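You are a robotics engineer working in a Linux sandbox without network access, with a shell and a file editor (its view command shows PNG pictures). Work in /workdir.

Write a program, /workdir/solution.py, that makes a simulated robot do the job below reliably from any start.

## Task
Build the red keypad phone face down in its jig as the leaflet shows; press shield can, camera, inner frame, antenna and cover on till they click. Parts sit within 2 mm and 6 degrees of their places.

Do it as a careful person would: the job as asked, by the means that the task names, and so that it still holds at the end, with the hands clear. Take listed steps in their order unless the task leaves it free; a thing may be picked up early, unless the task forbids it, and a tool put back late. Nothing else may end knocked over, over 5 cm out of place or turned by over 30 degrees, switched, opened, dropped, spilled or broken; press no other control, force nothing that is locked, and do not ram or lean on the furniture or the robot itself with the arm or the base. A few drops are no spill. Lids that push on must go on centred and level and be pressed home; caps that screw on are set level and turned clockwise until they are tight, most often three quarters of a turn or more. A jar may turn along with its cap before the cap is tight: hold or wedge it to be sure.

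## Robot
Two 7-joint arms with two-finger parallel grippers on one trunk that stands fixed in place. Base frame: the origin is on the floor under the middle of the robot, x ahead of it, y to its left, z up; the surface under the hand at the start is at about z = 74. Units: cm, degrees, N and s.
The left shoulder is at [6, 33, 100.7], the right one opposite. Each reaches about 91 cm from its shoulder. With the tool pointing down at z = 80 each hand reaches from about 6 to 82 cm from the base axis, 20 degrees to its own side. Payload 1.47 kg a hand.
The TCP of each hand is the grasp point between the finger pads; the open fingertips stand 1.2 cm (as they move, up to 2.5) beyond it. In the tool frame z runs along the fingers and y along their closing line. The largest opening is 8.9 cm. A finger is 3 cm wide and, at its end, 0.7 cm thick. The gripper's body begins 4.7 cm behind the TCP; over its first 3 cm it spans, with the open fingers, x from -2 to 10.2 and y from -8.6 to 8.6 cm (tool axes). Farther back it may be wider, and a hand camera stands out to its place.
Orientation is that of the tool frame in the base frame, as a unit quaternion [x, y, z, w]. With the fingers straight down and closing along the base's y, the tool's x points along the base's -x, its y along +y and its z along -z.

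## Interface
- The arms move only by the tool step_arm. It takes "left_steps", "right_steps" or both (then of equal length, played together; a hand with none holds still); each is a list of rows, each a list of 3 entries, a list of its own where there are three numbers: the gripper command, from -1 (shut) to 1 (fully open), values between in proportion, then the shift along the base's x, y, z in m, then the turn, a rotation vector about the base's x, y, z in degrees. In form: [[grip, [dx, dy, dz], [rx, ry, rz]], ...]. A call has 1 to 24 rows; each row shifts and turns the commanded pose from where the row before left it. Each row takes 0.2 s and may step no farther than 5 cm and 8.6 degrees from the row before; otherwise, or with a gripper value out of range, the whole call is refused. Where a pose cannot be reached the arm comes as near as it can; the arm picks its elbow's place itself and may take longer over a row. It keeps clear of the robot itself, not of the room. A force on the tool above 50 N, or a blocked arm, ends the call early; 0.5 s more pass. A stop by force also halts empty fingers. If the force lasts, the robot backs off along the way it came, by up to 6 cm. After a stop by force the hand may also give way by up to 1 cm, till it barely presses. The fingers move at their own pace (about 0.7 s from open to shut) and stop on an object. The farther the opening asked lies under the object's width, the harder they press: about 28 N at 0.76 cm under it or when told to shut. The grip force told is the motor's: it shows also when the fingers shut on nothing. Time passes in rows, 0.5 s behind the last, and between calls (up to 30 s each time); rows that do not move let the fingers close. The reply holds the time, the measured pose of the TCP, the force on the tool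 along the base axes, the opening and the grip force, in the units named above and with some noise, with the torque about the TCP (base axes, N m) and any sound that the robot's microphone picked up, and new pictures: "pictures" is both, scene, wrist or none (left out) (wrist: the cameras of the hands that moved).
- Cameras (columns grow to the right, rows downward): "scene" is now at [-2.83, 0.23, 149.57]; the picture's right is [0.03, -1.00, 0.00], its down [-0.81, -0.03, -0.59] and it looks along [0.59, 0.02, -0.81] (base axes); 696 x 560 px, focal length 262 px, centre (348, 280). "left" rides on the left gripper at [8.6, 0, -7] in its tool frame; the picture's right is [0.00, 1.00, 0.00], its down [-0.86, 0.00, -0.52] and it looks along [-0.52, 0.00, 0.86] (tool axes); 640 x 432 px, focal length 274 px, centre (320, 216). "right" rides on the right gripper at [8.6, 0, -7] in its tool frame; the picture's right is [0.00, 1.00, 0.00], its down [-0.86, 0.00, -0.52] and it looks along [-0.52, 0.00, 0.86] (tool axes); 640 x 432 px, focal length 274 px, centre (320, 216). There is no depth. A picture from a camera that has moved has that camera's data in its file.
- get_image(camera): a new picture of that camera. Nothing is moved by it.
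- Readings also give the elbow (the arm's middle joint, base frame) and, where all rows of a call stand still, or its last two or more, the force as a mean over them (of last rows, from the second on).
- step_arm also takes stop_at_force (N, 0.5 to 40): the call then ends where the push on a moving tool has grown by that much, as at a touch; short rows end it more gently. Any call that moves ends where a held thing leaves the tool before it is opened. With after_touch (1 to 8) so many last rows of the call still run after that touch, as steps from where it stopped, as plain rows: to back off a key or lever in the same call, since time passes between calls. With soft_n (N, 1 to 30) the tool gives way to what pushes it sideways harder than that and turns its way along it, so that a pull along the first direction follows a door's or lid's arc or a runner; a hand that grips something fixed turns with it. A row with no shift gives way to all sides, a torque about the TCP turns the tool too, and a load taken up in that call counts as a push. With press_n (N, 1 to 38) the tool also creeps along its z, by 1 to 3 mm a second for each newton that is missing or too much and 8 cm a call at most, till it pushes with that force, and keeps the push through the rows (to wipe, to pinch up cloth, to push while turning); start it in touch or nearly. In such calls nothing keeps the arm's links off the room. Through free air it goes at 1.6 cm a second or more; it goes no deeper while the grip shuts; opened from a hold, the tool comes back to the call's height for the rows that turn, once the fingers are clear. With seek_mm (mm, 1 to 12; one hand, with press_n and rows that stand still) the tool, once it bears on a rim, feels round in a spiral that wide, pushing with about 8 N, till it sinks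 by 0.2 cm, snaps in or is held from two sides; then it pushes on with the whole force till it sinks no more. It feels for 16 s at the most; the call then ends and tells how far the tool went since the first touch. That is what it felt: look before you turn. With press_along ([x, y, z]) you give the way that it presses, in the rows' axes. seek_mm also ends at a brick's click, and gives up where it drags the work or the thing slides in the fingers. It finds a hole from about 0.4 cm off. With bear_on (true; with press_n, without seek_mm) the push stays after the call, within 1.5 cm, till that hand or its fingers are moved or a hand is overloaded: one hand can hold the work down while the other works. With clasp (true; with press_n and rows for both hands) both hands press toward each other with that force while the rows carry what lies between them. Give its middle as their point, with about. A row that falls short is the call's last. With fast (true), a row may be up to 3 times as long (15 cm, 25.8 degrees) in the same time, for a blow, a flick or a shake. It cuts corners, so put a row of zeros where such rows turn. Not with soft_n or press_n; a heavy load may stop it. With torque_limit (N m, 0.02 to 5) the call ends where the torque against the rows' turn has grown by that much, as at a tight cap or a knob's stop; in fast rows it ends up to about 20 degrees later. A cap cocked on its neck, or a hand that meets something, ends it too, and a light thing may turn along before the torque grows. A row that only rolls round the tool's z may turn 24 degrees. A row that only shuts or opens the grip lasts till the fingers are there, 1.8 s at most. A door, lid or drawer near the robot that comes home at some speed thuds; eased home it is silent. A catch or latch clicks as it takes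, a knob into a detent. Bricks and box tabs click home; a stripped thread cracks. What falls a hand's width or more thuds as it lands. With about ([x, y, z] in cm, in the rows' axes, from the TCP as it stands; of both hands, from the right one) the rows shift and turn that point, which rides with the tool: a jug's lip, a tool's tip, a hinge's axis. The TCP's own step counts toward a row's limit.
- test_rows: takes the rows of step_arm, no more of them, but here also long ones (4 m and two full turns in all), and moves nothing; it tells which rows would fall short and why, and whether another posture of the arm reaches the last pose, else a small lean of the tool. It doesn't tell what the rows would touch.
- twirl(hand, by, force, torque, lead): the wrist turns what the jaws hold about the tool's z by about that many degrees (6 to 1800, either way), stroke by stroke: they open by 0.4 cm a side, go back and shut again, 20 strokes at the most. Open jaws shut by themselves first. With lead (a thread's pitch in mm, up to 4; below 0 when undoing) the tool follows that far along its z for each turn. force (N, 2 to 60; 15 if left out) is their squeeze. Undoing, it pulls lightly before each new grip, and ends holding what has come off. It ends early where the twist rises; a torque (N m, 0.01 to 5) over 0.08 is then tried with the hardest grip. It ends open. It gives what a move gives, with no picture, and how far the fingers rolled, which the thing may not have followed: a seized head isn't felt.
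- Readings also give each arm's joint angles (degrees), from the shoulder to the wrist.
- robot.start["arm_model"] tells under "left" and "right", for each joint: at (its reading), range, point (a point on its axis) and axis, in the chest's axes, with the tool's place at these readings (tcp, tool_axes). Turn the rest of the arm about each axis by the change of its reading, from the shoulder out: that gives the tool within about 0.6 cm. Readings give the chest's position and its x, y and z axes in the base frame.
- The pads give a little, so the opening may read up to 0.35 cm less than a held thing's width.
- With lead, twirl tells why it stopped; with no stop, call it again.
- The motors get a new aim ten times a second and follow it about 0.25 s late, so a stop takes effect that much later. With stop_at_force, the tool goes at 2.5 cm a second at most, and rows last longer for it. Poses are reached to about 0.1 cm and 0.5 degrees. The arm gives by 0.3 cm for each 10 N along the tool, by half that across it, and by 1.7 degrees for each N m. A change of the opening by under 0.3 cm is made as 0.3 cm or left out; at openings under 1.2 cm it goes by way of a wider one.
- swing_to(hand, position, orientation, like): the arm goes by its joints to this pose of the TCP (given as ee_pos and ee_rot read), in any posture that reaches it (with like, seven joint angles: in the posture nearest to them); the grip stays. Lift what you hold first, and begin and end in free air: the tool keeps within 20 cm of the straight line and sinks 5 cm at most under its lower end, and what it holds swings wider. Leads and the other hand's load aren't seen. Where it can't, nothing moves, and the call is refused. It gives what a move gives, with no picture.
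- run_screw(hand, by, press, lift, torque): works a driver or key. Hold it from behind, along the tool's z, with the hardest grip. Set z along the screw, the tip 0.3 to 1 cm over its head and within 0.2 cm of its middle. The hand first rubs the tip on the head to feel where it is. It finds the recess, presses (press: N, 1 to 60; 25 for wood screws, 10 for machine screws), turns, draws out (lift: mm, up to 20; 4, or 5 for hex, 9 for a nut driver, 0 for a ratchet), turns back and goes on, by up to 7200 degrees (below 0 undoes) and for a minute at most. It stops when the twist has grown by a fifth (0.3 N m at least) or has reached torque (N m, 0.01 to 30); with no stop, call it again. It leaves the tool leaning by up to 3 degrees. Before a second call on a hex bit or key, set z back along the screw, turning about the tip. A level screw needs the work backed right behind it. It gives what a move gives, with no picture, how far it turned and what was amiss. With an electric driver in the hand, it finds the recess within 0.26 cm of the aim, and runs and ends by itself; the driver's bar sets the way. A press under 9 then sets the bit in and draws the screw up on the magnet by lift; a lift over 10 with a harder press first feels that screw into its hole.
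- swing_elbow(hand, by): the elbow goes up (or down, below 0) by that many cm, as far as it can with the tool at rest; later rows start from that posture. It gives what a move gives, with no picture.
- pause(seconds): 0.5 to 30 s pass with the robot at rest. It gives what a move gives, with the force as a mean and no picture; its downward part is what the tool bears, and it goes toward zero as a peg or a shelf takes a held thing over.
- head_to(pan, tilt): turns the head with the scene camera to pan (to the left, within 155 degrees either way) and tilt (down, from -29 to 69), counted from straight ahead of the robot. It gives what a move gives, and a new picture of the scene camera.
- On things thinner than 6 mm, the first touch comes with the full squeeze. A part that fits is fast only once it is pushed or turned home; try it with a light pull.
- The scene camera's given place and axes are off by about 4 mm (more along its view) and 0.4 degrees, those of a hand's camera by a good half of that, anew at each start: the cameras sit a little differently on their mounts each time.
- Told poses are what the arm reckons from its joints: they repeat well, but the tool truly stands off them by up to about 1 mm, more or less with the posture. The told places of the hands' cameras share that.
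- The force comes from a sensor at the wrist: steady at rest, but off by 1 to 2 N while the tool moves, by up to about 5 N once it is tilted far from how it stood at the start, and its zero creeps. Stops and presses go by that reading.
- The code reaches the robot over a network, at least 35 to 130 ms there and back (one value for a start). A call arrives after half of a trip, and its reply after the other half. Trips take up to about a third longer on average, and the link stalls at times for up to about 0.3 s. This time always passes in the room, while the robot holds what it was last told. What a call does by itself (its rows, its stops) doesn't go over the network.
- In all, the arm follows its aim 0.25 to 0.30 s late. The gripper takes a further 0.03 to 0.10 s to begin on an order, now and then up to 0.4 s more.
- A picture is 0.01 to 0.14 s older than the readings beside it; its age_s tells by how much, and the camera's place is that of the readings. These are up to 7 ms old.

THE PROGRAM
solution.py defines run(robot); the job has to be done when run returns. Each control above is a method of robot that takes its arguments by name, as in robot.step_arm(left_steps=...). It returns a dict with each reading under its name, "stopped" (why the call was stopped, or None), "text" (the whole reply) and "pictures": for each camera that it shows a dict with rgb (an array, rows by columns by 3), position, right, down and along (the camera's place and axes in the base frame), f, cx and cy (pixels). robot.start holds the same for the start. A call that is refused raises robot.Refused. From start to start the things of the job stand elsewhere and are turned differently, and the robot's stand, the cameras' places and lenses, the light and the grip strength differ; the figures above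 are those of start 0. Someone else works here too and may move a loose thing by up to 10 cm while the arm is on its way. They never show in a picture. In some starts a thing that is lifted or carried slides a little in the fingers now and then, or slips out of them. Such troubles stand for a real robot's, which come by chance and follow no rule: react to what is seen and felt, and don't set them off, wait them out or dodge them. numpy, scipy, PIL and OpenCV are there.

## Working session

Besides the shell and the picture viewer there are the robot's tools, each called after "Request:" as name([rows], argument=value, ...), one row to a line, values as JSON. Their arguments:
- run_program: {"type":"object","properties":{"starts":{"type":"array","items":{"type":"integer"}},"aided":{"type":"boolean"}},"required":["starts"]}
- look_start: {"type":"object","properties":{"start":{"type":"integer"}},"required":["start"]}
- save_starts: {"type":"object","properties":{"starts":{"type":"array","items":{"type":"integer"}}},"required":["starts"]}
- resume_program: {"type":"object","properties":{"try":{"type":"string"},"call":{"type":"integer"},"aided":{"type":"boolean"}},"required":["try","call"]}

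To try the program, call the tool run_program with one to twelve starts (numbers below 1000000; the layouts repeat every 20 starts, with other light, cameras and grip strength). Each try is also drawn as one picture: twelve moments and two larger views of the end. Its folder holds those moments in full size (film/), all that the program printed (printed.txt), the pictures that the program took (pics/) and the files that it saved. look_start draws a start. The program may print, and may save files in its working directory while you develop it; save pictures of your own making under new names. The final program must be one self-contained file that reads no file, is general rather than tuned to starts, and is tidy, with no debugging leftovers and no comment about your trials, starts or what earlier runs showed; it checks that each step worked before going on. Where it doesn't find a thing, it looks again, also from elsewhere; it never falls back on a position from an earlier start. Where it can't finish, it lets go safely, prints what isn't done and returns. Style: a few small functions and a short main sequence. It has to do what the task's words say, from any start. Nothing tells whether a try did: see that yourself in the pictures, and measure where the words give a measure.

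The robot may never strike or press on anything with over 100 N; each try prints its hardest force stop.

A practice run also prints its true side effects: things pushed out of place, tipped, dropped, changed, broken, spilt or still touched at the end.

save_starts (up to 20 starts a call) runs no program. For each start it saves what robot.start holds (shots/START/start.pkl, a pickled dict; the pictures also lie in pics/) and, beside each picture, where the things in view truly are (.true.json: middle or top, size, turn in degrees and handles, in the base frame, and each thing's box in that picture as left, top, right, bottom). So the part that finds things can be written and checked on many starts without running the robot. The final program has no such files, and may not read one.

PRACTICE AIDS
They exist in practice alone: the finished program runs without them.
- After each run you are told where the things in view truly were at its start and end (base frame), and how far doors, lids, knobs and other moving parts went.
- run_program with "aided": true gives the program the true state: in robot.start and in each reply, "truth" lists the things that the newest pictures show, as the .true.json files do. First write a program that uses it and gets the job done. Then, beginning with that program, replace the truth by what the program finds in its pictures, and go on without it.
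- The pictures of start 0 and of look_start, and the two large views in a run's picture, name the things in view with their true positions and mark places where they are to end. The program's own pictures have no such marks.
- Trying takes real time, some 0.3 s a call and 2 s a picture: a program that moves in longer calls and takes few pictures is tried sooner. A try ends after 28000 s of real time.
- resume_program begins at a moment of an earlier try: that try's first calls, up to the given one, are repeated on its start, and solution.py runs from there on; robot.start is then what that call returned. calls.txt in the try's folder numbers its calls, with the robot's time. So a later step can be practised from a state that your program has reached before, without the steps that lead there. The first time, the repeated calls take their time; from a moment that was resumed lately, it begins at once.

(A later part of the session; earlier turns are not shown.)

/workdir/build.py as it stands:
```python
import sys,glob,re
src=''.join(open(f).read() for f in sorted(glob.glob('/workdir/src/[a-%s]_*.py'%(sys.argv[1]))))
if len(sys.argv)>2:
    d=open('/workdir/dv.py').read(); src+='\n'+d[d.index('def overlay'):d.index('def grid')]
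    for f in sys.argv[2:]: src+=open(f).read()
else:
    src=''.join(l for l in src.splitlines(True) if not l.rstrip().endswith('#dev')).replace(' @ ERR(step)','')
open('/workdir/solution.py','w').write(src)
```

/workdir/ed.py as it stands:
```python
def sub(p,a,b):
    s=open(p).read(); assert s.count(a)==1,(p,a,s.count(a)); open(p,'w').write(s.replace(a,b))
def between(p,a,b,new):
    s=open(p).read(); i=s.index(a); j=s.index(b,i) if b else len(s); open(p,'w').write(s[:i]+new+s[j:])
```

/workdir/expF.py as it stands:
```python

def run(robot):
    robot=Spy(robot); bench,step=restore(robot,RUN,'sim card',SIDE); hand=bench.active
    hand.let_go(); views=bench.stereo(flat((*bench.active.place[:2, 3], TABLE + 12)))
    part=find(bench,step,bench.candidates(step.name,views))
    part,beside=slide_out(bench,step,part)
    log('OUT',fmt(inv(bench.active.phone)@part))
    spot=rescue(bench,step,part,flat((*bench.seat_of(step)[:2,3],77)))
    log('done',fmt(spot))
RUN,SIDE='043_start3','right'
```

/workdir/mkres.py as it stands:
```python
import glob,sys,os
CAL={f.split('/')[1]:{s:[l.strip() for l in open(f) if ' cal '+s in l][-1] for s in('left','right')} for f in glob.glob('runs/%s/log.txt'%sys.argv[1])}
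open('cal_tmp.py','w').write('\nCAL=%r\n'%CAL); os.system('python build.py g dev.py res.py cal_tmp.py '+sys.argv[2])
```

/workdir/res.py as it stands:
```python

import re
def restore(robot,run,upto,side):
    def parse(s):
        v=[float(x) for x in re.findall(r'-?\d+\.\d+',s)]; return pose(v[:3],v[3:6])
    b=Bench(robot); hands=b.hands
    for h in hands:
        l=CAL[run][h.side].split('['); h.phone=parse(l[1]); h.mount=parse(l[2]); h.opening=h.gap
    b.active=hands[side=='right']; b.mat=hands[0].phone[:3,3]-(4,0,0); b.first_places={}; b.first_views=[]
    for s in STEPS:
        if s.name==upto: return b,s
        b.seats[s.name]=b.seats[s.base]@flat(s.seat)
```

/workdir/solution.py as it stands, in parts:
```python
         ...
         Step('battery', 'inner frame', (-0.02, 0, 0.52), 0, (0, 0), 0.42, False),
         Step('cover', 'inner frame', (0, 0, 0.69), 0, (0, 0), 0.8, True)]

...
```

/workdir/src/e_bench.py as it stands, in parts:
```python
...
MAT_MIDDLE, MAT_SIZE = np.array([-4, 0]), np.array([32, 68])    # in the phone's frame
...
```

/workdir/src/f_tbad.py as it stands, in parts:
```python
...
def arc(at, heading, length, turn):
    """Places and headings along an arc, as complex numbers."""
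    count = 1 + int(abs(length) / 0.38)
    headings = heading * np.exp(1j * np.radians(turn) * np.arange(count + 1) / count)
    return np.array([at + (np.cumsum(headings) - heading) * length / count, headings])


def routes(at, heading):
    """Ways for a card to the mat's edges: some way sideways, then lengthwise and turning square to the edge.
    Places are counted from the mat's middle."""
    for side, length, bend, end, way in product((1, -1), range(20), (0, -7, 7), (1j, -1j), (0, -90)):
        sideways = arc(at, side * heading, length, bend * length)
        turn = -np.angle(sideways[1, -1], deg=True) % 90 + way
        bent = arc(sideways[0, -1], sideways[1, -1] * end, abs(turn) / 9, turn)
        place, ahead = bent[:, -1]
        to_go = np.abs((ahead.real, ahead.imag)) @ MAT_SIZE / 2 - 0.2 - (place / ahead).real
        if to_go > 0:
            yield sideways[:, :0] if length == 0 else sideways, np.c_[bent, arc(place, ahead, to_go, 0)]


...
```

```bash
cd /workdir && grep -h "DRAG" -A1 runs/*/log.txt | head -30; grep -h "PINCH sim" -A1 runs/*/log.txt | head
```

```text
   9 DRAG (0.17, 0, 0.1) (-0.5, 0) 2 h 0.17 -> 0.17 [0.3, -0.2, 2.4]
  14   base [-0.00 -0.00 0.00|0.0 0.0 -0.0] 0.85
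--
  19 DRAG (0.17, 0, 0.1) (-0.5, 0) 10 h 0.19 -> 0.14 [3.7, -2.8, 10.0]
  24   base [0.00 -0.01 0.00|0.0 0.0 0.0] 0.82
--
  29 DRAG (0.17, 0, 0.1) (-0.7, 0.3) 4 h 0.18 -> 0.17 [1.1, -0.7, 3.6]
  34   base [0.00 0.02 0.00|0.0 0.0 -0.0] 0.85
--
  39 DRAG (-2.5, 0, 0) (-0.5, 0) 4 h 0.18 -> 0.18 [1.6, 0.9, 3.0]
  44   base [-0.01 0.02 0.00|0.0 0.0 0.0] 0.83
--
  49 DRAG (2.3, 0, 0.2) (-0.5, 0) 4 h 0.21 -> 0.05 [0.5, -1.0, 4.1]
  54   base [0.02 -0.00 0.00|0.0 0.0 -0.0] 0.83
--
  72 DRAG felt 74.64 tip 74.53 [39.99 -8.96 74.69|0.0 0.0 0.3] [40.00 -8.71 74.53|0.1 -0.1 0.5] [-0.6, 3.8, 4.5]
  77 lies [40.02 -5.92 74.72|0.0 0.0 -0.0] 1.00 T[40.1, -5.9, 74.6] y0 t0 [74.6, 74.7]
  81 DRAG felt 74.64 tip 74.55 [34.23 -11.93 74.72|0.0 0.0 90.0] [34.36 -11.76 74.55|-0.4 -0.5 90.3] [1.0, 3.3, 4.0]
  86 lies [39.69 -5.79 74.72|0.0 0.0 19.7] 1.00 T[39.7, -5.8, 74.6] y19 t0 [74.6, 74.7]
  90 DRAG felt 74.63 tip 74.56 [34.23 -11.93 74.72|0.0 0.0 90.0] [34.33 -11.78 74.56|0.1 -0.5 90.6] [1.6, 2.0, 2.9]
  95 lies [39.43 -5.77 74.73|0.0 0.0 29.7] 1.00 T[39.5, -5.7, 74.6] y29 t0 [74.6, 74.7]
--
 166 DRAG felt 74.93 tip 74.85 [40.07 -8.27 74.90|0.0 0.0 0.6] [40.11 -8.21 74.85|-0.1 0.2 0.2] [0.3, 1.1, 2.6]
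 171 lies [40.16 -6.84 74.91|0.0 0.0 0.0] 0.90 T[40.2, -6.9, 74.8] y1 t2 [74.6, 75.0]
--
 243 DRAG felt 75.28 tip 75.22 [40.31 -7.83 75.30|0.0 0.0 0.2] [40.32 -7.89 75.22|0.2 0.1 -0.0] [0.0, -1.5, 3.6]
 248 lies [40.39 -7.70 75.22|0.0 0.0 0.1] 0.93 T[40.4, -7.7, 75.1] y0 t2 [74.8, 75.4]
--
 306 DRAG felt 74.99 tip 75.06 [39.97 -8.07 75.02|1.5 1.3 -0.6] [39.97 -8.11 75.06|1.1 0.8 -0.5] [1.4, 0.7, 5.3]
 311 lies [39.96 -7.50 74.99|1.8 0.6 -0.9] 0.95 T[40.0, -7.5, 75.1] y-1 t2 [74.8, 75.5]
  79 PINCH sim card 0 0.8 0 0.03 gap 1.57 w 2.5 tip 74.65 [-0.3, -0.6, 1.6] 0.3
  81   lifted gap 1.57 None T[41.0, -5.9, 74.6] y1 t0 [74.6, 74.7]
--
  97 PINCH sim card 4 0.8 0 0.0 gap 1.63 w 2.5 tip 74.65 [-0.5, 0.9, 4.6] 0.1
  99   lifted gap 1.63 None T[41.1, -6.0, 74.6] y2 t0 [74.6, 74.7]
--
 112 PINCH sim card 4 0.3 0 0.0 gap 2.24 w 2.5 tip 74.64 [1.0, -2.3, 2.6] 0.4
 114   lifted gap 2.21 None T[41.1, -6.2, 74.0] y2 t0 [74.0, 74.1]
--
 135 PINCH sim card 15 0.8 0 0.0 gap 1.76 w 2.5 tip 74.64 [-3.8, -4.5, 16.4] 1.9
```

```bash
cd /workdir && cat > e1.py <<'EOF'
from ed import *
p='src/f_tbad.py'
sub(p,"        if to_go > 0:\n","        if to_go > 0 and all(abs(at.real) < MAT_SIZE[0] / 2 and abs(at.imag) < MAT_SIZE[1] / 2 for at in bent[0]):\n")
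EOF
python e1.py; python mkres.py 043_start3 expF.py
```

```text
(no output)
```

Request:
resume_program(try="043_start3", call=124, aided=true)

```text
start 3: the program crashed; ended at 312 s after 67 calls; force stops 0; side effects: none; picture: runs/047_start3/film.png
truly, at the start (base frame, cm): gold earpiece middle [42.0, -14.5, 75.5], turned -90.0 degrees; small screen middle [31.0, 22.5, 75.5], turned -90.0 degrees; white keymat middle [33.0, -6.5, 75.5], turned -90.0 degrees; green main board middle [44.5, 22.5, 75.5], turned -90.0 degrees; blue vibration motor middle [49.0, -14.5, 75.6], turned -90.0 degrees; yellow sim card middle [34.5, -15.0, 75.3], turned -90.0 degrees; round loudspeaker middle [42.0, -6.5, 75.5], turned -90.0 degrees; white battery pack middle [31.0, 14.0, 75.5], turned -90.0 degrees; shield can middle [49.0, -6.5, 75.2], turned -90.0 degrees; square camera middle [53.6, -9.6, 75.0], turned -133.0 degrees; grey inner frame middle [48.1, 14.5, 75.0], turned -102.0 degrees; orange antenna middle [49.0, -22.0, 75.5], turned -90.0 degrees; red battery cover middle [51.6, 36.4, 75.4], turned 138.0 degrees; red face shell middle [44.0, 4.0, 75.9], turned -90.0 degrees; blue job board middle [40.0, 4.0, 75.9], turned -90.0 degrees; keypad phone leaflet middle [70.9, -0.2, 87.3], turned -94.0 degrees
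truly, at the end (base frame, cm): gold earpiece middle [42.0, -14.5, 75.5], turned -90.0 degrees; small screen middle [31.0, 22.5, 75.5], turned -90.0 degrees; white keymat middle [33.0, -6.5, 75.5], turned -90.0 degrees; green main board middle [44.5, 22.5, 75.5], turned -90.0 degrees; blue vibration motor middle [49.0, -14.5, 75.6], turned -90.0 degrees; yellow sim card middle [49.9, -1.4, 74.6], turned -106.0 degrees; round loudspeaker middle [42.0, -6.5, 75.5], turned -90.0 degrees; white battery pack middle [31.0, 14.0, 75.5], turned -90.0 degrees; shield can middle [49.0, -6.5, 75.2], turned -90.0 degrees; square camera middle [53.6, -9.6, 75.0], turned -133.0 degrees; grey inner frame middle [48.1, 14.5, 75.0], turned -102.0 degrees; orange antenna middle [49.0, -22.0, 75.5], turned -90.0 degrees; red battery cover middle [51.6, 36.4, 75.4], turned 138.0 degrees; red face shell middle [44.0, 4.0, 75.9], turned -90.0 degrees; blue job board middle [40.0, 4.0, 75.9], turned -90.0 degrees; keypad phone leaflet middle [70.9, -0.2, 87.3], turned -94.0 degrees
Traceback (most recent call last):
  File "solution.py", line 1336, in run
    part,beside=slide_out(bench,step,part)
                ~~~~~~~~~^^^^^^^^^^^^^^^^^
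  File "solution.py", line 1041, in slide_out
    raise Trouble('it could not be pushed to the edge of the mat')
<run_path>.Trouble: it could not be pushed to the edge of the mat
```

```bash
cd /workdir && cat runs/047_start3/log.txt | cut -c1-130
```

```text
  10 found right [48.92 -1.04 74.74|0.0 0.0 -4.8] t0 0.98 T[49.0, -1.2, 74.6] y-5 t0 [74.6, 74.7]
  10 ROUTE [8.99 -5.25 -0.64|0.0 0.0 -5.0] (2, 52) (2, 42) [14.9-33.8j  0.  -1.j ] 741.8
  12 SHOVE [4.99 -5.25 0.00|0.0 0.0 -5.0] [7.92 -7.07 0.00|0.0 0.0 -80.8] True 0.24
  14    shoved [-6.26 -7.87 0.34|-0.1 -0.3 73.6]
  19 found right [49.75 -1.13 74.74|0.0 0.0 -15.9] t0 0.99 T[49.9, -1.4, 74.6] y-16 t0 [74.6, 74.7]
  19 ROUTE [9.82 -5.34 -0.64|0.0 0.0 -16.1] (2, 9) (2, 76) [12.5-33.8j -0.  -1.j ] 635.1
  21 SHOVE [5.82 -5.34 0.00|0.0 0.0 -16.1] [3.00 0.00 0.00|0.0 0.0 0.0] True 0.83
  22    shoved [-3.31 0.00 0.82|0.1 0.0 0.2]
  27 found right [49.75 -1.14 74.75|0.0 0.0 -16.0] t0 0.98 T[49.9, -1.4, 74.6] y-16 t0 [74.6, 74.7]
  27 ROUTE [9.82 -5.35 -0.63|0.0 0.0 -16.2] (2, 9) (2, 75) [12.5-33.8j -0.  -1.j ] 642.1
  29 SHOVE [5.82 -5.35 0.00|0.0 0.0 -16.2] [3.00 -0.00 0.00|0.0 0.0 0.0] True 0.83
  30    shoved [-3.32 0.03 0.83|0.0 -0.0 -0.2]
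  35 found right [49.74 -1.14 74.75|0.0 0.0 -15.8] t0 0.99 T[49.9, -1.4, 74.6] y-16 t0 [74.6, 74.7]
  35 ROUTE [9.81 -5.35 -0.63|0.0 0.0 -16.0] (2, 9) (2, 76) [12.5-33.8j  0.  -1.j ] 626.3
  37 SHOVE [5.81 -5.35 0.00|0.0 0.0 -16.0] [3.00 0.00 0.00|0.0 0.0 0.0] True 0.83
  38    shoved [-3.41 0.04 0.83|0.2 0.0 -0.3]
  43 found right [49.75 -1.13 74.72|0.0 0.0 -15.9] t0 0.99 T[49.9, -1.4, 74.6] y-16 t0 [74.6, 74.7]
  43 ROUTE [9.82 -5.34 -0.66|0.0 0.0 -16.1] (2, 9) (2, 76) [12.5-33.8j  0.  -1.j ] 651.1
  45 SHOVE [5.82 -5.34 0.00|0.0 0.0 -16.1] [3.00 0.00 0.00|0.0 0.0 -0.0] True 0.86
  46    shoved [-3.35 0.09 0.86|0.2 0.1 0.2]
  51 found right [49.73 -1.15 74.74|0.0 0.0 -15.8] t0 0.99 T[49.9, -1.4, 74.6] y-16 t0 [74.6, 74.7]
  51 ROUTE [9.80 -5.36 -0.64|0.0 0.0 -16.0] (2, 9) (2, 76) [12.5-33.8j  0.  -1.j ] 613.2
  53 SHOVE [5.80 -5.36 0.00|0.0 0.0 -16.0] [3.00 -0.00 0.00|0.0 0.0 -0.0] True 0.85
  54    shoved [-3.34 0.03 0.86|0.2 0.1 -0.1]
  59 found right [49.74 -1.14 74.75|0.0 0.0 -15.9] t0 0.99 T[49.9, -1.4, 74.6] y-16 t0 [74.6, 74.7]
  59 ROUTE [9.81 -5.35 -0.63|0.0 0.0 -16.1] (2, 9) (2, 76) [12.5-33.8j -0.  -1.j ] 630.1
  61 SHOVE [5.81 -5.35 0.00|0.0 0.0 -16.1] [3.00 -0.00 0.00|0.0 0.0 0.0] True 0.84
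  62    shoved [-3.34 0.02 0.84|-0.2 -0.0 -0.2]
  67 found right [49.76 -1.13 74.70|0.0 0.0 -15.9] t0 0.99 T[49.9, -1.4, 74.6] y-16 t0 [74.6, 74.7]
```

```bash
cd /workdir && cat > e1.py <<'EOF'
from ed import *
p='src/f_tbad.py'
sub(p,'''    for side, length, bend, end, way in product((1, -1), range(20), (0, -7, 7), (1j, -1j), (0, -90)):
        sideways = arc(at, side * heading, length, bend * length)
        turn = -np.angle(sideways[1, -1], deg=True) % 90 + way
        bent = arc(sideways[0, -1], sideways[1, -1] * end, abs(turn) / 9, turn)
''','''    for shift, end, way in product(range(-20, 21), (1j, -1j), (0, -90)):
        sideways = arc(at, heading * np.sign(shift), abs(shift), 0)[:, :99 * abs(shift)]
        turn = -np.angle(heading, deg=True) % 90 + way
        bent = arc(at + shift * heading, heading * end, abs(turn) / 9, turn)
''')
sub(p,"yield sideways[:, :0] if length == 0 else sideways, np.c_","yield sideways, np.c_")
EOF
python e1.py; for f in runs/0{29,3}*/log.txt; do awk '/=====/{on=($0~/cover/)} on&&/FEEL|after|STROKE/{printf "%s %s  ",$2,$3} END{print ""}' $f; done | grep . | head -40
```

```text
FEEL 0.16  after 0.06  
FEEL 0.18  STROKE 0  FEEL 0.17  after 0.04  
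FEEL 0.17  after 0.04  
FEEL 0.19  STROKE 0  FEEL 0.16  after 0.09  
FEEL 0.18  after 0.07  
FEEL 0.15  after 0.04  
FEEL 0.17  after 0.05  
FEEL 0.15  after 0.05  
FEEL 0.18  after 0.06  
FEEL 0.16  after 0.05  
FEEL 0.15  after 0.05  
```

```bash
cd /workdir && sed -i "s/Step('cover', 'inner frame', (0, 0, 0.69)/Step('cover', 'inner frame', (0, 0, 0.73)/" src/*.py && python build.py g && python -m pyflakes solution.py; awk 'length>120' solution.py | cut -c1-80; grep -n "log(\|show(\|DEV\|truth" solution.py; wc -l solution.py; python build.py g dev.py
```

```text
            rows.append(np.c_[points, z * ones, normals * (-1 if depth < 0 else 
    behind = min((flat((rear[0] - FINGERTIPS[0] - 0.5, 0, rear[2] + finger_lengt
        hand.move(*(at_least(place @ pose((0.4, 0, 0)) @ behind, hand.place[2, 3
        outline = [x + 1j * y * half for x, half in ((long, wide), (-long, wide)
                ways.append((crowd - 0.1 * min(height - MAT_TOP, 0.6) + abs(roll
1238 solution.py
python3.13: No module named pyflakes
```

Request:
run_program(starts=[37,80,81,82,83,84,85,86,87,88,89,90])

```text
start 37: the program ran to its end; ended at 1491 s after 999 calls; force stops 0; side effects: none; picture: runs/048_start37/film.png
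truly, at the start (base frame, cm): gold earpiece middle [67.0, -24.5, 75.5], turned -90.0 degrees; small screen middle [56.0, 12.5, 75.5], turned -90.0 degrees; white keymat middle [58.0, -16.5, 75.5], turned -90.0 degrees; green main board middle [69.5, 12.5, 75.5], turned -90.0 degrees; blue vibration motor middle [74.0, -24.5, 75.6], turned -90.0 degrees; yellow sim card middle [59.5, -25.0, 75.3], turned -90.0 degrees; round loudspeaker middle [67.0, -16.5, 75.5], turned -90.0 degrees; white battery pack middle [56.0, 4.0, 75.5], turned -90.0 degrees; shield can middle [74.0, -16.5, 75.2], turned -90.0 degrees; square camera middle [53.6, -10.8, 75.0], turned -165.0 degrees; grey inner frame middle [69.5, 4.0, 75.0], turned -90.0 degrees; orange antenna middle [74.0, -32.0, 75.5], turned -90.0 degrees; red battery cover middle [60.8, 24.7, 75.4], turned 131.0 degrees; blue job board middle [65.0, -6.0, 75.9], turned -90.0 degrees; red face shell middle [69.0, -6.0, 75.9], turned -90.0 degrees
truly, at the end (base frame, cm): red battery cover middle [60.7, -6.4, 76.4], turned -90.0 degrees; white usb lead middle [73.7, 55.3, 74.2]; white wide usb plug middle [71.6, 64.8, 74.4], turned 0.0 degrees
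battery: it did not go into its seat
battery: it did not go into its seat
The phone is built.

start 80: the program ran to its end; ended at 993 s after 681 calls; force stops 0; side effects: none; picture: runs/048_start80/film.png
truly, at the start (base frame, cm): gold earpiece middle [52.0, -24.5, 75.5], turned -90.0 degrees; small screen middle [41.0, 12.5, 75.5], turned -90.0 degrees; white keymat middle [43.0, -16.5, 75.5], turned -90.0 degrees; green main board middle [54.5, 12.5, 75.5], turned -90.0 degrees; blue vibration motor middle [59.0, -24.5, 75.6], turned -90.0 degrees; yellow sim card middle [44.5, -25.0, 75.3], turned -90.0 degrees; round loudspeaker middle [52.0, -16.5, 75.5], turned -90.0 degrees; white battery pack middle [41.0, 4.0, 75.5], turned -90.0 degrees; shield can middle [59.0, -16.5, 75.2], turned -90.0 degrees; square camera middle [66.5, -22.1, 74.8], turned 137.0 degrees; grey inner frame middle [54.5, 4.0, 75.0], turned -90.0 degrees; orange antenna middle [59.0, -32.0, 75.5], turned -90.0 degrees; red battery cover middle [49.9, 25.2, 75.4], turned 81.0 degrees; blue job board middle [50.0, -6.0, 75.9], turned -90.0 degrees; red face shell middle [54.0, -6.0, 75.9], turned -90.0 degrees; keypad phone leaflet middle [79.3, -5.4, 87.3], turned -91.0 degrees
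truly, at the end (base frame, cm): red battery cover middle [54.0, -6.0, 76.4], turned -90.0 degrees; white usb lead middle [58.7, 55.3, 74.2]; white wide usb plug middle [56.6, 64.8, 74.4], turned 0.0 degrees; white small usb plug middle [60.8, 64.7, 74.4], turned 0.0 degrees
The phone is built.

start 81: the program ran to its end; ended at 1038 s after 684 calls; force stops 0; side effects: none; picture: runs/048_start81/film.png
truly, at the start (base frame, cm): gold earpiece middle [52.0, -19.5, 75.5], turned -90.0 degrees; small screen middle [41.0, 17.5, 75.5], turned -90.0 degrees; white keymat middle [43.0, -11.5, 75.5], turned -90.0 degrees; green main board middle [54.5, 17.5, 75.5], turned -90.0 degrees; blue vibration motor middle [59.0, -19.5, 75.6], turned -90.0 degrees; yellow sim card middle [44.5, -20.0, 75.3], turned -90.0 degrees; round loudspeaker middle [52.0, -11.5, 75.5], turned -90.0 degrees; white battery pack middle [41.0, 9.0, 75.5], turned -90.0 degrees; shield can middle [59.0, -11.5, 75.2], turned -90.0 degrees; square camera middle [56.2, -26.7, 75.0], turned 30.0 degrees; grey inner frame middle [54.5, 9.0, 75.0], turned -90.0 degrees; orange antenna middle [59.0, -27.0, 75.5], turned -90.0 degrees; red battery cover middle [60.8, 29.0, 75.4], turned 78.0 degrees; blue job board middle [50.0, -1.0, 75.9], turned -90.0 degrees; red face shell middle [54.0, -1.0, 75.9], turned -90.0 degrees; keypad phone leaflet middle [80.7, -6.4, 87.3], turned -96.0 degrees
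truly, at the end (base frame, cm): red battery cover middle [54.0, -1.0, 76.4], turned -90.0 degrees; white usb lead middle [58.7, 60.3, 74.2]; white wide usb plug middle [56.6, 69.8, 74.4], turned 0.0 degrees
The phone is built.

start 82: the program ran to its end; ended at 1016 s after 669 calls; force stops 0; side effects: none; picture: runs/048_start82/film.png
truly, at the start (base frame, cm): gold earpiece middle [47.0, -24.5, 75.5], turned -90.0 degrees; small screen middle [36.0, 12.5, 75.5], turned -90.0 degrees; white keymat middle [38.0, -16.5, 75.5], turned -90.0 degrees; green main board middle [49.5, 12.5, 75.5], turned -90.0 degrees; blue vibration motor middle [54.0, -24.5, 75.6], turned -90.0 degrees; yellow sim card middle [39.5, -25.0, 75.3], turned -90.0 degrees; round loudspeaker middle [47.0, -16.5, 75.5], turned -90.0 degrees; white battery pack middle [36.0, 4.0, 75.5], turned -90.0 degrees; shield can middle [54.0, -16.5, 75.2], turned -90.0 degrees; square camera middle [33.7, -8.9, 75.0], turned -37.0 degrees; grey inner frame middle [49.5, 4.0, 75.0], turned -90.0 degrees; orange antenna middle [54.0, -32.0, 75.5], turned -90.0 degrees; red battery cover middle [46.4, 26.0, 75.4], turned 180.0 degrees; red face shell middle [49.0, -6.0, 75.9], turned -90.0 degrees; blue job board middle [45.0, -6.0, 75.9], turned -90.0 degrees; keypad phone leaflet middle [73.6, 4.4, 87.3], turned -88.0 degrees
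truly, at the end (base frame, cm): red battery cover middle [49.0, -6.0, 76.4], turned -90.0 degrees; white usb lead middle [53.7, 55.3, 74.2]; white wide usb plug middle [51.6, 64.8, 74.4], turned 0.0 degrees; white small usb plug middle [55.8, 64.7, 74.4], turned 0.0 degrees
The phone is built.

start 83: the program ran to its end; ended at 1067 s after 704 calls; force stops 0; side effects: none; picture: runs/048_start83/film.png
truly, at the start (base frame, cm): gold earpiece middle [42.0, -14.5, 75.5], turned -90.0 degrees; small screen middle [31.0, 22.5, 75.5], turned -90.0 degrees; white keymat middle [33.0, -6.5, 75.5], turned -90.0 degrees; green main board middle [44.5, 22.5, 75.5], turned -90.0 degrees; blue vibration motor middle [49.0, -14.5, 75.6], turned -90.0 degrees; yellow sim card middle [34.5, -15.0, 75.3], turned -90.0 degrees; round loudspeaker middle [42.0, -6.5, 75.5], turned -90.0 degrees; white battery pack middle [31.0, 14.0, 75.5], turned -90.0 degrees; shield can middle [49.0, -6.5, 75.2], turned -90.0 degrees; square camera middle [53.6, -9.6, 75.0], turned -133.0 degrees; grey inner frame middle [48.1, 14.5, 75.0], turned -102.0 degrees; orange antenna middle [49.0, -22.0, 75.5], turned -90.0 degrees; red battery cover middle [51.6, 36.4, 75.4], turned 138.0 degrees; red face shell middle [44.0, 4.0, 75.9], turned -90.0 degrees; blue job board middle [40.0, 4.0, 75.9], turned -90.0 degrees; keypad phone leaflet middle [70.9, -0.2, 87.3], turned -94.0 degrees
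truly, at the end (base frame, cm): red battery cover middle [44.0, 4.0, 76.4], turned -90.0 degrees; white usb lead middle [48.7, 65.3, 74.2]; white wide usb plug middle [46.6, 74.8, 74.4], turned 0.0 degrees; white small usb plug middle [50.8, 74.7, 74.4], turned 0.0 degrees
keymat: it slipped out of the fingers
The phone is built.

start 84: the program ran to its end; ended at 1009 s after 669 calls; force stops 0; side effects: none; picture: runs/048_start84/film.png
truly, at the start (base frame, cm): gold earpiece middle [42.0, -9.5, 75.5], turned -90.0 degrees; small screen middle [31.0, 27.5, 75.5], turned -90.0 degrees; white keymat middle [33.0, -1.5, 75.5], turned -90.0 degrees; green main board middle [44.5, 27.5, 75.5], turned -90.0 degrees; blue vibration motor middle [49.0, -9.5, 75.6], turned -90.0 degrees; yellow sim card middle [34.5, -10.0, 75.3], turned -90.0 degrees; round loudspeaker middle [42.0, -1.5, 75.5], turned -90.0 degrees; white battery pack middle [31.0, 19.0, 75.5], turned -90.0 degrees; shield can middle [49.0, -1.5, 75.2], turned -90.0 degrees; square camera middle [26.4, -8.9, 75.0], turned -42.0 degrees; grey inner frame middle [51.7, 36.6, 75.0], turned -71.0 degrees; orange antenna middle [49.0, -17.0, 75.5], turned -90.0 degrees; red battery cover middle [33.2, 38.1, 75.4], turned -153.0 degrees; red face shell middle [44.0, 9.0, 75.9], turned -90.0 degrees; blue job board middle [40.0, 9.0, 75.9], turned -90.0 degrees; keypad phone leaflet middle [68.8, 6.2, 87.3], turned -91.0 degrees
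truly, at the end (base frame, cm): red battery cover middle [44.0, 9.0, 76.4], turned -90.0 degrees; white usb lead middle [48.7, 70.3, 74.2]; white wide usb plug middle [46.6, 79.8, 74.4], turned 0.0 degrees; white small usb plug middle [50.8, 79.7, 74.4], turned 0.0 degrees
The phone is built.

start 85: the program ran to its end; ended at 1016 s after 723 calls; force stops 0; side effects: none; picture: runs/048_start85/film.png
truly, at the start (base frame, cm): gold earpiece middle [57.0, -24.5, 75.5], turned -90.0 degrees; small screen middle [46.0, 12.5, 75.5], turned -90.0 degrees; white keymat middle [48.0, -16.5, 75.5], turned -90.0 degrees; green main board middle [59.5, 12.5, 75.5], turned -90.0 degrees; blue vibration motor middle [64.0, -24.5, 75.6], turned -90.0 degrees; yellow sim card middle [49.5, -25.0, 75.3], turned -90.0 degrees; round loudspeaker middle [57.0, -16.5, 75.5], turned -90.0 degrees; white battery pack middle [46.0, 4.0, 75.5], turned -90.0 degrees; shield can middle [64.0, -16.5, 75.2], turned -90.0 degrees; square camera middle [43.3, -6.2, 75.0], turned 83.0 degrees; grey inner frame middle [59.5, 4.0, 75.0], turned -90.0 degrees; orange antenna middle [64.0, -32.0, 75.5], turned -90.0 degrees; red battery cover middle [63.8, 28.5, 75.3], turned -179.0 degrees; red face shell middle [59.0, -6.0, 75.9], turned -90.0 degrees; blue job board middle [55.0, -6.0, 75.9], turned -90.0 degrees; keypad phone leaflet middle [85.5, -10.4, 87.3], turned -97.0 degrees
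truly, at the end (base frame, cm): red battery cover middle [59.0, -6.0, 76.4], turned -90.0 degrees; white usb lead middle [63.7, 55.3, 74.2]; white wide usb plug middle [61.6, 64.8, 74.4], turned 0.0 degrees; white small usb plug middle [65.8, 64.7, 74.4], turned 0.0 degrees
battery: it slipped out of the fingers
The phone is built.

start 86: the program ran to its end; ended at 911 s after 630 calls; force stops 0; side effects: none; picture: runs/048_start86/film.png
truly, at the start (base frame, cm): gold earpiece middle [42.0, -19.5, 75.5], turned -90.0 degrees; small screen middle [31.0, 17.5, 75.5], turned -90.0 degrees; white keymat middle [33.0, -11.5, 75.5], turned -90.0 degrees; green main board middle [44.5, 17.5, 75.5], turned -90.0 degrees; blue vibration motor middle [49.0, -19.5, 75.6], turned -90.0 degrees; yellow sim card middle [34.5, -20.0, 75.3], turned -90.0 degrees; round loudspeaker middle [42.0, -11.5, 75.5], turned -90.0 degrees; white battery pack middle [31.0, 9.0, 75.5], turned -90.0 degrees; shield can middle [49.0, -11.5, 75.2], turned -90.0 degrees; grey inner frame middle [44.5, 9.0, 75.0], turned -90.0 degrees; orange antenna middle [49.0, -27.0, 75.5], turned -90.0 degrees; red battery cover middle [49.7, 30.0, 75.4], turned -144.0 degrees; red face shell middle [44.0, -1.0, 75.9], turned -90.0 degrees; blue job board middle [40.0, -1.0, 75.9], turned -90.0 degrees; keypad phone leaflet middle [67.9, -1.2, 87.3], turned -88.0 degrees
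truly, at the end (base frame, cm): red battery cover middle [44.0, -1.0, 76.4], turned -90.0 degrees; white usb lead middle [48.7, 60.3, 74.2]; white wide usb plug middle [46.6, 69.8, 74.4], turned 0.0 degrees; white small usb plug middle [50.8, 69.7, 74.4], turned 0.0 degrees
The phone is built.

start 87: the program ran to its end; ended at 1089 s after 716 calls; force stops 0; side effects: none; picture: runs/048_start87/film.png
truly, at the start (base frame, cm): gold earpiece middle [42.0, -14.5, 75.5], turned -90.0 degrees; small screen middle [31.0, 22.5, 75.5], turned -90.0 degrees; white keymat middle [33.0, -6.5, 75.5], turned -90.0 degrees; green main board middle [44.5, 22.5, 75.5], turned -90.0 degrees; blue vibration motor middle [49.0, -14.5, 75.6], turned -90.0 degrees; yellow sim card middle [34.5, -15.0, 75.3], turned -90.0 degrees; round loudspeaker middle [42.0, -6.5, 75.5], turned -90.0 degrees; white battery pack middle [31.0, 14.0, 75.5], turned -90.0 degrees; shield can middle [49.0, -6.5, 75.2], turned -90.0 degrees; grey inner frame middle [48.3, 13.7, 75.0], turned -103.0 degrees; orange antenna middle [49.0, -22.0, 75.5], turned -90.0 degrees; red battery cover middle [44.6, 34.1, 75.4], turned 69.0 degrees; red face shell middle [44.0, 4.0, 75.9], turned -90.0 degrees; blue job board middle [40.0, 4.0, 75.9], turned -90.0 degrees; keypad phone leaflet middle [70.7, 1.6, 87.3], turned -98.0 degrees
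truly, at the end (base frame, cm): red battery cover middle [44.0, 4.0, 76.4], turned -90.0 degrees; white usb lead middle [48.7, 65.3, 74.2]; white wide usb plug middle [46.6, 74.8, 74.4], turned 0.0 degrees; white small usb plug middle [50.8, 74.7, 74.4], turned 0.0 degrees
The phone is built.

start 88: the program ran to its end; ended at 1015 s after 699 calls; force stops 0; side effects: none; picture: runs/048_start88/film.png
truly, at the start (base frame, cm): gold earpiece middle [47.0, -24.5, 75.5], turned -90.0 degrees; small screen middle [36.0, 12.5, 75.5], turned -90.0 degrees; white keymat middle [38.0, -16.5, 75.5], turned -90.0 degrees; green main board middle [49.5, 12.5, 75.5], turned -90.0 degrees; blue vibration motor middle [54.0, -24.5, 75.6], turned -90.0 degrees; yellow sim card middle [39.5, -25.0, 75.3], turned -90.0 degrees; round loudspeaker middle [47.0, -16.5, 75.5], turned -90.0 degrees; white battery pack middle [36.0, 4.0, 75.5], turned -90.0 degrees; shield can middle [54.0, -16.5, 75.2], turned -90.0 degrees; grey inner frame middle [49.5, 4.0, 75.0], turned -90.0 degrees; orange antenna middle [54.0, -32.0, 75.5], turned -90.0 degrees; red battery cover middle [54.0, 21.0, 75.4], turned 99.0 degrees; red face shell middle [49.0, -6.0, 75.9], turned -90.0 degrees; blue job board middle [45.0, -6.0, 75.9], turned -90.0 degrees; keypad phone leaflet middle [76.1, 3.5, 87.3], turned -94.0 degrees
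truly, at the end (base frame, cm): red battery cover middle [49.0, -6.0, 76.4], turned -90.0 degrees; white usb lead middle [53.7, 55.3, 74.2]; white wide usb plug middle [51.6, 64.8, 74.4], turned 0.0 degrees; white small usb plug middle [55.8, 64.7, 74.4], turned 0.0 degrees
The phone is built.

start 89: the program ran to its end; ended at 1723 s after 942 calls; force stops 1, the hardest at 50 N; side effects: none; picture: runs/048_start89/film.png
truly, at the start (base frame, cm): gold earpiece middle [42.0, -29.5, 75.5], turned -90.0 degrees; small screen middle [31.0, 7.5, 75.5], turned -90.0 degrees; white keymat middle [33.0, -21.5, 75.5], turned -90.0 degrees; green main board middle [44.5, 7.5, 75.5], turned -90.0 degrees; blue vibration motor middle [49.0, -29.5, 75.6], turned -90.0 degrees; yellow sim card middle [34.5, -30.0, 75.3], turned -90.0 degrees; round loudspeaker middle [42.0, -21.5, 75.5], turned -90.0 degrees; white battery pack middle [31.0, -1.0, 75.5], turned -90.0 degrees; shield can middle [49.0, -21.5, 75.2], turned -90.0 degrees; square camera middle [52.7, -33.5, 75.0], turned -12.0 degrees; grey inner frame middle [47.9, 22.6, 75.0], turned -148.0 degrees; orange antenna middle [49.0, -37.0, 75.5], turned -90.0 degrees; red battery cover middle [32.2, 16.9, 75.4], turned 111.0 degrees; red face shell middle [44.0, -11.0, 75.9], turned -90.0 degrees; blue job board middle [40.0, -11.0, 75.9], turned -90.0 degrees; keypad phone leaflet middle [70.6, -10.8, 87.3], turned -93.0 degrees
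truly, at the end (base frame, cm): small screen middle [46.1, -11.0, 75.6], turned -90.0 degrees; green main board middle [44.0, -11.0, 76.0], turned -90.0 degrees; blue vibration motor middle [49.1, -29.5, 75.6], turned -90.0 degrees; yellow sim card middle [37.2, -43.6, 74.6], turned -90.0 degrees; round loudspeaker middle [42.0, -21.5, 75.5], turned -90.0 degrees; white battery pack middle [31.0, -1.0, 75.5], turned -90.0 degrees; shield can middle [40.2, -11.0, 76.1], turned -90.0 degrees; grey inner frame middle [47.9, 22.6, 75.0], turned -148.0 degrees; orange antenna middle [49.1, -37.0, 75.5], turned -90.0 degrees; red battery cover middle [32.2, 16.9, 75.4], turned 111.0 degrees; white usb lead middle [48.7, 50.3, 74.2]; white wide usb plug middle [46.6, 59.7, 74.4], turned 0.0 degrees; white small usb plug middle [50.8, 59.7, 74.4], turned 0.0 degrees; red face shell middle [44.0, -11.0, 75.9], turned -90.0 degrees
sim card: it slipped out of the fingers
sim card: it could not be pushed to the edge of the mat
sim card: it could not be pushed to the edge of the mat
sim card: it could not be pushed to the edge of the mat
sim card: it could not be pushed to the edge of the mat
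sim card: it could not be pushed to the edge of the mat
sim card: it could not be pushed to the edge of the mat
sim card: it could not be pushed to the edge of the mat
sim card: it could not be pushed to the edge of the mat
Stopped at the sim card: it could not be put in. Not put in: sim card, motor, inner frame, antenna, loudspeaker, battery, cover

start 90: the program ran to its end; ended at 930 s after 661 calls; force stops 0; side effects: none; picture: runs/048_start90/film.png
truly, at the start (base frame, cm): gold earpiece middle [42.0, -24.5, 75.5], turned -90.0 degrees; small screen middle [31.0, 12.5, 75.5], turned -90.0 degrees; white keymat middle [33.0, -16.5, 75.5], turned -90.0 degrees; green main board middle [44.5, 12.5, 75.5], turned -90.0 degrees; blue vibration motor middle [49.0, -24.5, 75.6], turned -90.0 degrees; yellow sim card middle [34.5, -25.0, 75.3], turned -90.0 degrees; round loudspeaker middle [42.0, -16.5, 75.5], turned -90.0 degrees; white battery pack middle [31.0, 4.0, 75.5], turned -90.0 degrees; shield can middle [49.0, -16.5, 75.2], turned -90.0 degrees; square camera middle [30.3, -26.4, 75.0], turned -162.0 degrees; grey inner frame middle [44.5, 4.0, 75.0], turned -90.0 degrees; orange antenna middle [49.0, -32.0, 75.5], turned -90.0 degrees; red battery cover middle [35.1, 21.2, 75.4], turned 81.0 degrees; red face shell middle [44.0, -6.0, 75.9], turned -90.0 degrees; blue job board middle [40.0, -6.0, 75.9], turned -90.0 degrees; keypad phone leaflet middle [70.6, 1.1, 87.3], turned -92.0 degrees
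truly, at the end (base frame, cm): red battery cover middle [44.0, -6.0, 76.4], turned -90.0 degrees; white usb lead middle [48.7, 55.3, 74.2]; white wide usb plug middle [46.6, 64.8, 74.4], turned 0.0 degrees; white small usb plug middle [50.8, 64.7, 74.4], turned 0.0 degrees
shield can: it slipped out of the fingers
The phone is built.
```

```bash
cd /workdir; cp solution.py good_dev048.py; rm -rf src_old048; cp -r src src_old048; awk '/===== sim/{on=1} on' runs/048_start89/log.txt | cut -c1-120 | head -42; tail -12 runs/048_start37/calls.txt | cut -c1-200
```

```text
 322 ===== sim card 730
 326 found right [34.44 -29.97 75.39|0.0 0.0 0.3] t0 0.94 
 341 gap 2.49 2.50
 343 TROUBLE it slipped out of the fingers
 353 found right [37.68 -27.18 74.72|0.0 0.0 -25.7] t0 1.00 
 353 ROUTE [-2.36 -16.24 -0.68|0.0 0.0 -25.9] (2, 0) (2, 49) [-2.9-33.8j  0.  -1.j ] 19.6
 355 SHOVE [-6.36 -16.24 0.00|-0.0 -0.0 -115.9] [10.25 4.36 0.00|0.0 0.0 25.9] True 0.23
 357    shoved [-7.51 0.07 0.23|0.0 -0.0 -0.1]
 362 found right [37.18 -30.64 74.72|0.0 0.0 0.1] t0 0.99 
 362 ROUTE [-2.87 -19.69 -0.68|0.0 0.0 -0.2] (2, 0) (2, 41) [-2.9-33.8j  0.  -1.j ] 16.4
 364 SHOVE [-6.87 -19.69 0.00|-0.0 -0.0 -90.2] [10.77 0.03 0.00|0.0 0.0 0.2] True 0.23
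 366    shoved [-10.95 -0.02 0.24|-0.2 0.2 -0.3]
 371 found right [37.19 -30.64 74.67|0.0 0.0 0.2] t0 1.00 
 371 ROUTE [-2.86 -19.69 -0.73|0.0 0.0 -0.1] (2, 0) (2, 41) [-2.9-33.8j -0.  -1.j ] 16.4
 373 SHOVE [-6.86 -19.69 0.00|-0.0 -0.0 -90.1] [10.77 0.02 0.00|0.0 0.0 0.1] True 0.28
 375    shoved [-11.12 0.05 0.29|0.2 -0.0 -0.3]
 380 found right [37.19 -30.65 74.69|0.0 0.0 0.2] t0 0.99 
 380 ROUTE [-2.87 -19.71 -0.71|0.0 0.0 -0.1] (2, 0) (2, 41) [-2.9-33.8j  0.  -1.j ] 16.4
 382 SHOVE [-6.87 -19.71 0.00|-0.0 -0.0 -90.1] [10.76 0.02 0.00|0.0 0.0 0.1] True 0.27
 384    shoved [-11.15 -0.06 0.28|-0.2 0.2 -0.1]
 389 found right [37.19 -30.63 74.68|0.0 0.0 0.2] t0 1.00 
 389 ROUTE [-2.87 -19.69 -0.73|0.0 0.0 -0.1] (2, 0) (2, 41) [-2.9-33.8j -0.  -1.j ] 16.4
 391 SHOVE [-6.87 -19.69 0.00|-0.0 -0.0 -90.1] [10.77 0.01 0.00|0.0 0.0 0.1] True 0.35
 393    shoved [-10.94 0.05 0.27|0.0 -0.0 0.1]
 398 found right [37.20 -30.63 74.68|0.0 0.0 0.2] t0 0.99 
 398 ROUTE [-2.86 -19.69 -0.72|0.0 0.0 -0.1] (2, 0) (2, 41) [-2.9-33.8j -0.  -1.j ] 16.4
 400 SHOVE [-6.86 -19.69 0.00|-0.0 -0.0 -90.1] [10.77 0.02 0.00|0.0 0.0 0.1] True 0.29
 402    shoved [-11.23 -0.04 0.29|-0.1 0.2 -0.1]
 407 found right [37.21 -30.62 74.63|0.0 0.0 0.1] t0 1.00 
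 407 ROUTE [-2.85 -19.67 -0.77|0.0 0.0 -0.2] (2, 0) (2, 41) [-2.8-33.8j  0.  -1.j ] 16.4
 409 SHOVE [-6.85 -19.67 0.00|-0.0 -0.0 -90.2] [10.79 0.03 0.00|0.0 0.0 0.2] True 0.35
 411    shoved [-9.57 -0.04 0.33|-0.3 -0.2 -0.1]
 416 found right [37.17 -31.71 74.71|0.0 0.0 -0.0] t0 1.00 
 416 TROUBLE it could not be pushed to the edge of the mat
 426 found right [37.19 -31.71 74.70|0.0 0.0 -0.1] t0 1.00 
 426 ROUTE [-2.87 -20.76 -0.70|0.0 0.0 -0.3] (2, 0) (2, 38) [-2.9-33.8j  0.  -1.j ] 15.2
 428 SHOVE [-6.87 -20.76 0.00|-0.0 -0.0 -90.3] [10.81 0.06 0.00|0.0 0.0 0.3] True 0.26
 430    shoved [-11.21 0.08 0.25|-0.2 0.0 -0.2]
 435 found right [37.19 -31.70 74.68|0.0 0.0 -0.1] t0 1.00 
 435 ROUTE [-2.87 -20.76 -0.72|0.0 0.0 -0.3] (2, 0) (2, 38) [-2.9-33.8j -0.  -1.j ] 15.2
 437 SHOVE [-6.87 -20.76 0.00|-0.0 -0.0 -90.3] [10.81 0.06 0.00|0.0 0.0 0.3] True 0.28
 439    shoved [-11.12 0.07 0.31|0.5 -0.0 -0.3]
988 1475.2 s step_arm
989 1476.1 s step_arm
990 1477.6 s step_arm
991 1478.6 s step_arm
992 1479.9 s step_arm
993 1481.4 s step_arm
994 1483.4 s step_arm
995 1484.8 s step_arm
996 1486.5 s step_arm
997 1487.3 s swing_to
998 1488.9 s step_arm
999 1491.2 s swing_to
```

```bash
cd /workdir && awk '/===== battery/{on=1} on' runs/048_start37/log.txt | grep -v " base " | cut -c1-100 | head -60; grep -n "cal " runs/048_start37/log.txt | awk 'NR%4==0'
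```

```text
 580 ===== battery 1457
 584 found right [47.53 3.62 75.83|0.0 0.0 -0.2] t0 0.84 
 599 gap 3.6 3.58
 604 held [-0.02 -0.12 0.01|0.1 -0.3 -0.1] 0.77
 615 down 0.33 [0.08 0.06]
 625 LOOK [0.03 0.04 0.16|4.0 -0.8 0.1] 0.77 
 628 FEEL 0.16
 629 STROKE 0 [-0.16 -0.43] 0.13
 634 LOOK [0.02 0.02 0.18|4.2 -0.5 0.1] 0.67 
 637 FEEL 0.16
 641 STROKE 1 [-0.1  -0.43] 0.26
 646 LOOK [0.02 0.05 0.17|3.7 -0.7 -0.1] 0.73 
 649 FEEL 0.17
 653 STROKE 2 [ 0.43 -0.13] 0.25
 658 LOOK [0.01 0.03 0.20|4.4 -0.4 -0.0] 0.62 
 661 FEEL 0.15
 665 STROKE 3 [-0.45  0.06] 0.28
 670 LOOK [-0.05 0.05 0.20|4.2 -0.5 0.2] 0.67 
 673 FEEL 0.15
 677 STROKE 4 [-0.06  0.46] 0.26
 682 LOOK [-0.04 0.42 0.18|4.4 -0.7 0.2] 0.80 
 685 FEEL 0.20
 686 STROKE 0 [ 0.   -0.84] 0.13
 691 LOOK [-0.02 0.03 0.16|3.9 -0.8 0.0] 0.76 
 694 FEEL 0.16
 695 STROKE 0 [-0.05 -0.43] 0.15
 700 LOOK [-0.02 0.02 0.19|4.2 -0.6 0.2] 0.74 
 703 FEEL 0.17
 707 STROKE 1 [-0.04 -0.43] 0.24
 712 LOOK [0.02 0.02 0.19|3.8 -0.4 0.1] 0.69 
 715 FEEL 0.17
 719 STROKE 2 [ 0.41 -0.1 ] 0.28
 724 LOOK [0.04 0.03 0.17|3.9 -0.7 -0.1] 0.71 
 727 FEEL 0.18
 731 STROKE 3 [-0.42  0.17] 0.30
 732 TROUBLE it did not go into its seat
 742 found right [60.47 -6.28 77.11|4.5 -0.4 -0.4] t4 0.68 
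 746 LOOK [-0.06 0.09 0.18|3.6 -0.7 0.0] 0.74 
 749 FEEL 0.18
 750 STROKE 0 [ 0.04 -0.48] 0.14
 755 LOOK [-0.05 0.02 0.18|4.1 -0.5 0.1] 0.75 
 758 FEEL 0.16
 762 STROKE 1 [ 0.06 -0.43] 0.25
 767 LOOK [0.03 0.02 0.19|4.1 -0.5 0.1] 0.70 
 770 FEEL 0.16
 774 STROKE 2 [ 0.42 -0.14] 0.26
 779 LOOK [0.02 0.02 0.18|4.2 -0.5 0.1] 0.72 
 782 FEEL 0.17
 786 STROKE 3 [-0.43  0.11] 0.30
 791 LOOK [-0.05 0.04 0.17|4.0 -0.7 0.0] 0.72 
 794 FEEL 0.18
 798 STROKE 4 [-0.02  0.44] 0.27
 803 LOOK [0.01 0.48 0.21|4.9 -0.7 0.2] 0.76 
 806 FEEL 0.18
 807 STROKE 0 [-0.06 -0.92] 0.13
 812 LOOK [-0.01 0.41 0.24|4.8 -0.4 0.2] 0.67 
 815 FEEL 0.17
 819 STROKE 1 [-0.02 -0.85] 0.25
 824 LOOK [0.03 0.03 0.16|3.7 -0.8 -0.1] 0.70 
 827 FEEL 0.16
4:  29 cal right [69.09 -6.03 75.40|0.0 0.0 -0.0] 0.81 [-0.06 0.12 0.16|-0.2 -0.1 -0.0]
8:  70 cal right [60.52 -6.46 75.39|0.0 0.0 -0.4] 0.82 [-0.08 0.11 0.17|-0.2 -0.1 -0.0]
12:  86 cal left [60.51 -6.31 75.36|0.0 0.0 -0.4] 0.88 [-0.10 -0.24 -0.06|-0.2 -0.1 -0.0]
```

```bash
cd /workdir && awk '/===== battery/{on=1} on' runs/048_start37/log.txt | grep -v " base " | cut -c1-100 | tail -n +68; sed -n '972,990p' runs/048_start37/calls.txt | tr '\n' ';'; grep -n "STOPPED\|SHORT" runs/048*/log.txt | cut -c1-200; grep -B4 -A3 STOPPED runs/048_start89/log.txt | cut -c1-120
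```

```text
 853 TROUBLE it did not go into its seat
 863 found right [60.59 -6.36 77.10|4.4 -0.4 -0.6] t4 0.68 
 870   reach [0.00 -0.00 0.00|-3.5 3.5 90.0] -0.40
 874 gap 5.2 5.18
 875    lay at [-13.80 -0.00 -0.31|0.0 0.0 0.7]
 884 found right [46.81 -6.16 75.14|0.0 0.0 0.2] t0 0.77 
 899 gap 3.6 3.58
 904 held [-0.06 -0.05 -0.01|0.4 -0.3 -0.1] 0.71
 912 down 0.32 [0.01 0.03]
 922 LOOK [0.03 -0.05 0.21|0.0 -3.4 0.3] 0.74 
 925 FEEL 0.21
 926 STROKE 0 [-0.45  0.1 ] 0.00
 931 LOOK [-0.05 -0.02 0.04|0.2 -0.3 0.1] 0.68 
 934 FEEL 0.01
 935 ===== cover 2440
 941 found left [52.88 24.53 76.08|0.1 -0.1 -140.1] t0 0.99 
 954 gap 5.6 5.58
 959 held [-0.03 -0.09 -0.04|-0.1 0.4 -0.2] 0.99
 964 down 0.10 [ 0.07 -0.02]
 972 LOOK [0.06 0.04 0.12|0.2 -0.2 0.1] 0.97 
 975 FEEL 0.12
 976 press 10 77.15
 977    heard ['heard: snap']
 977 press 20 77.03
 978 after 0.02
972 1444.7 s step_arm;973 1446.5 s step_arm;974 1448.0 s step_arm;975 1449.4 s step_arm;976 1451.6 s step_arm;977 1453.8 s step_arm;978 1456.0 s step_arm;979 1457.3 s step_arm;980 1458.5 s step_arm;981 1459.9 s step_arm;982 1461.1 s step_arm;983 1462.5 s step_arm;984 1464.0 s step_arm;985 1466.9 s swing_to;986 1471.4 s step_arm;987 1474.2 s step_arm;988 1475.2 s step_arm;989 1476.1 s step_arm;990 1477.6 s step_arm;runs/048_start37/log.txt:104: 446    STOPPED stopped in row 4 (right hand): it sank and bears again, or is held from two sides; the commanded pose is now the measured one
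runs/048_start81/log.txt:101: 423    STOPPED stopped in row 4 (right hand): it sank and bears again, or is held from two sides; the commanded pose is now the measured one
runs/048_start82/log.txt:100: 419    STOPPED stopped in row 4 (right hand): it sank and bears again, or is held from two sides; the commanded pose is now the measured one
runs/048_start83/log.txt:103: 456    STOPPED stopped in row 4 (right hand): it sank and bears again, or is held from two sides; the commanded pose is now the measured one
runs/048_start84/log.txt:92: 408    STOPPED stopped in row 4 (right hand): it sank and bears again, or is held from two sides; the commanded pose is now the measured one
runs/048_start86/log.txt:94: 390    STOPPED stopped in row 4 (right hand): it sank and bears again, or is held from two sides; the commanded pose is now the measured one
```

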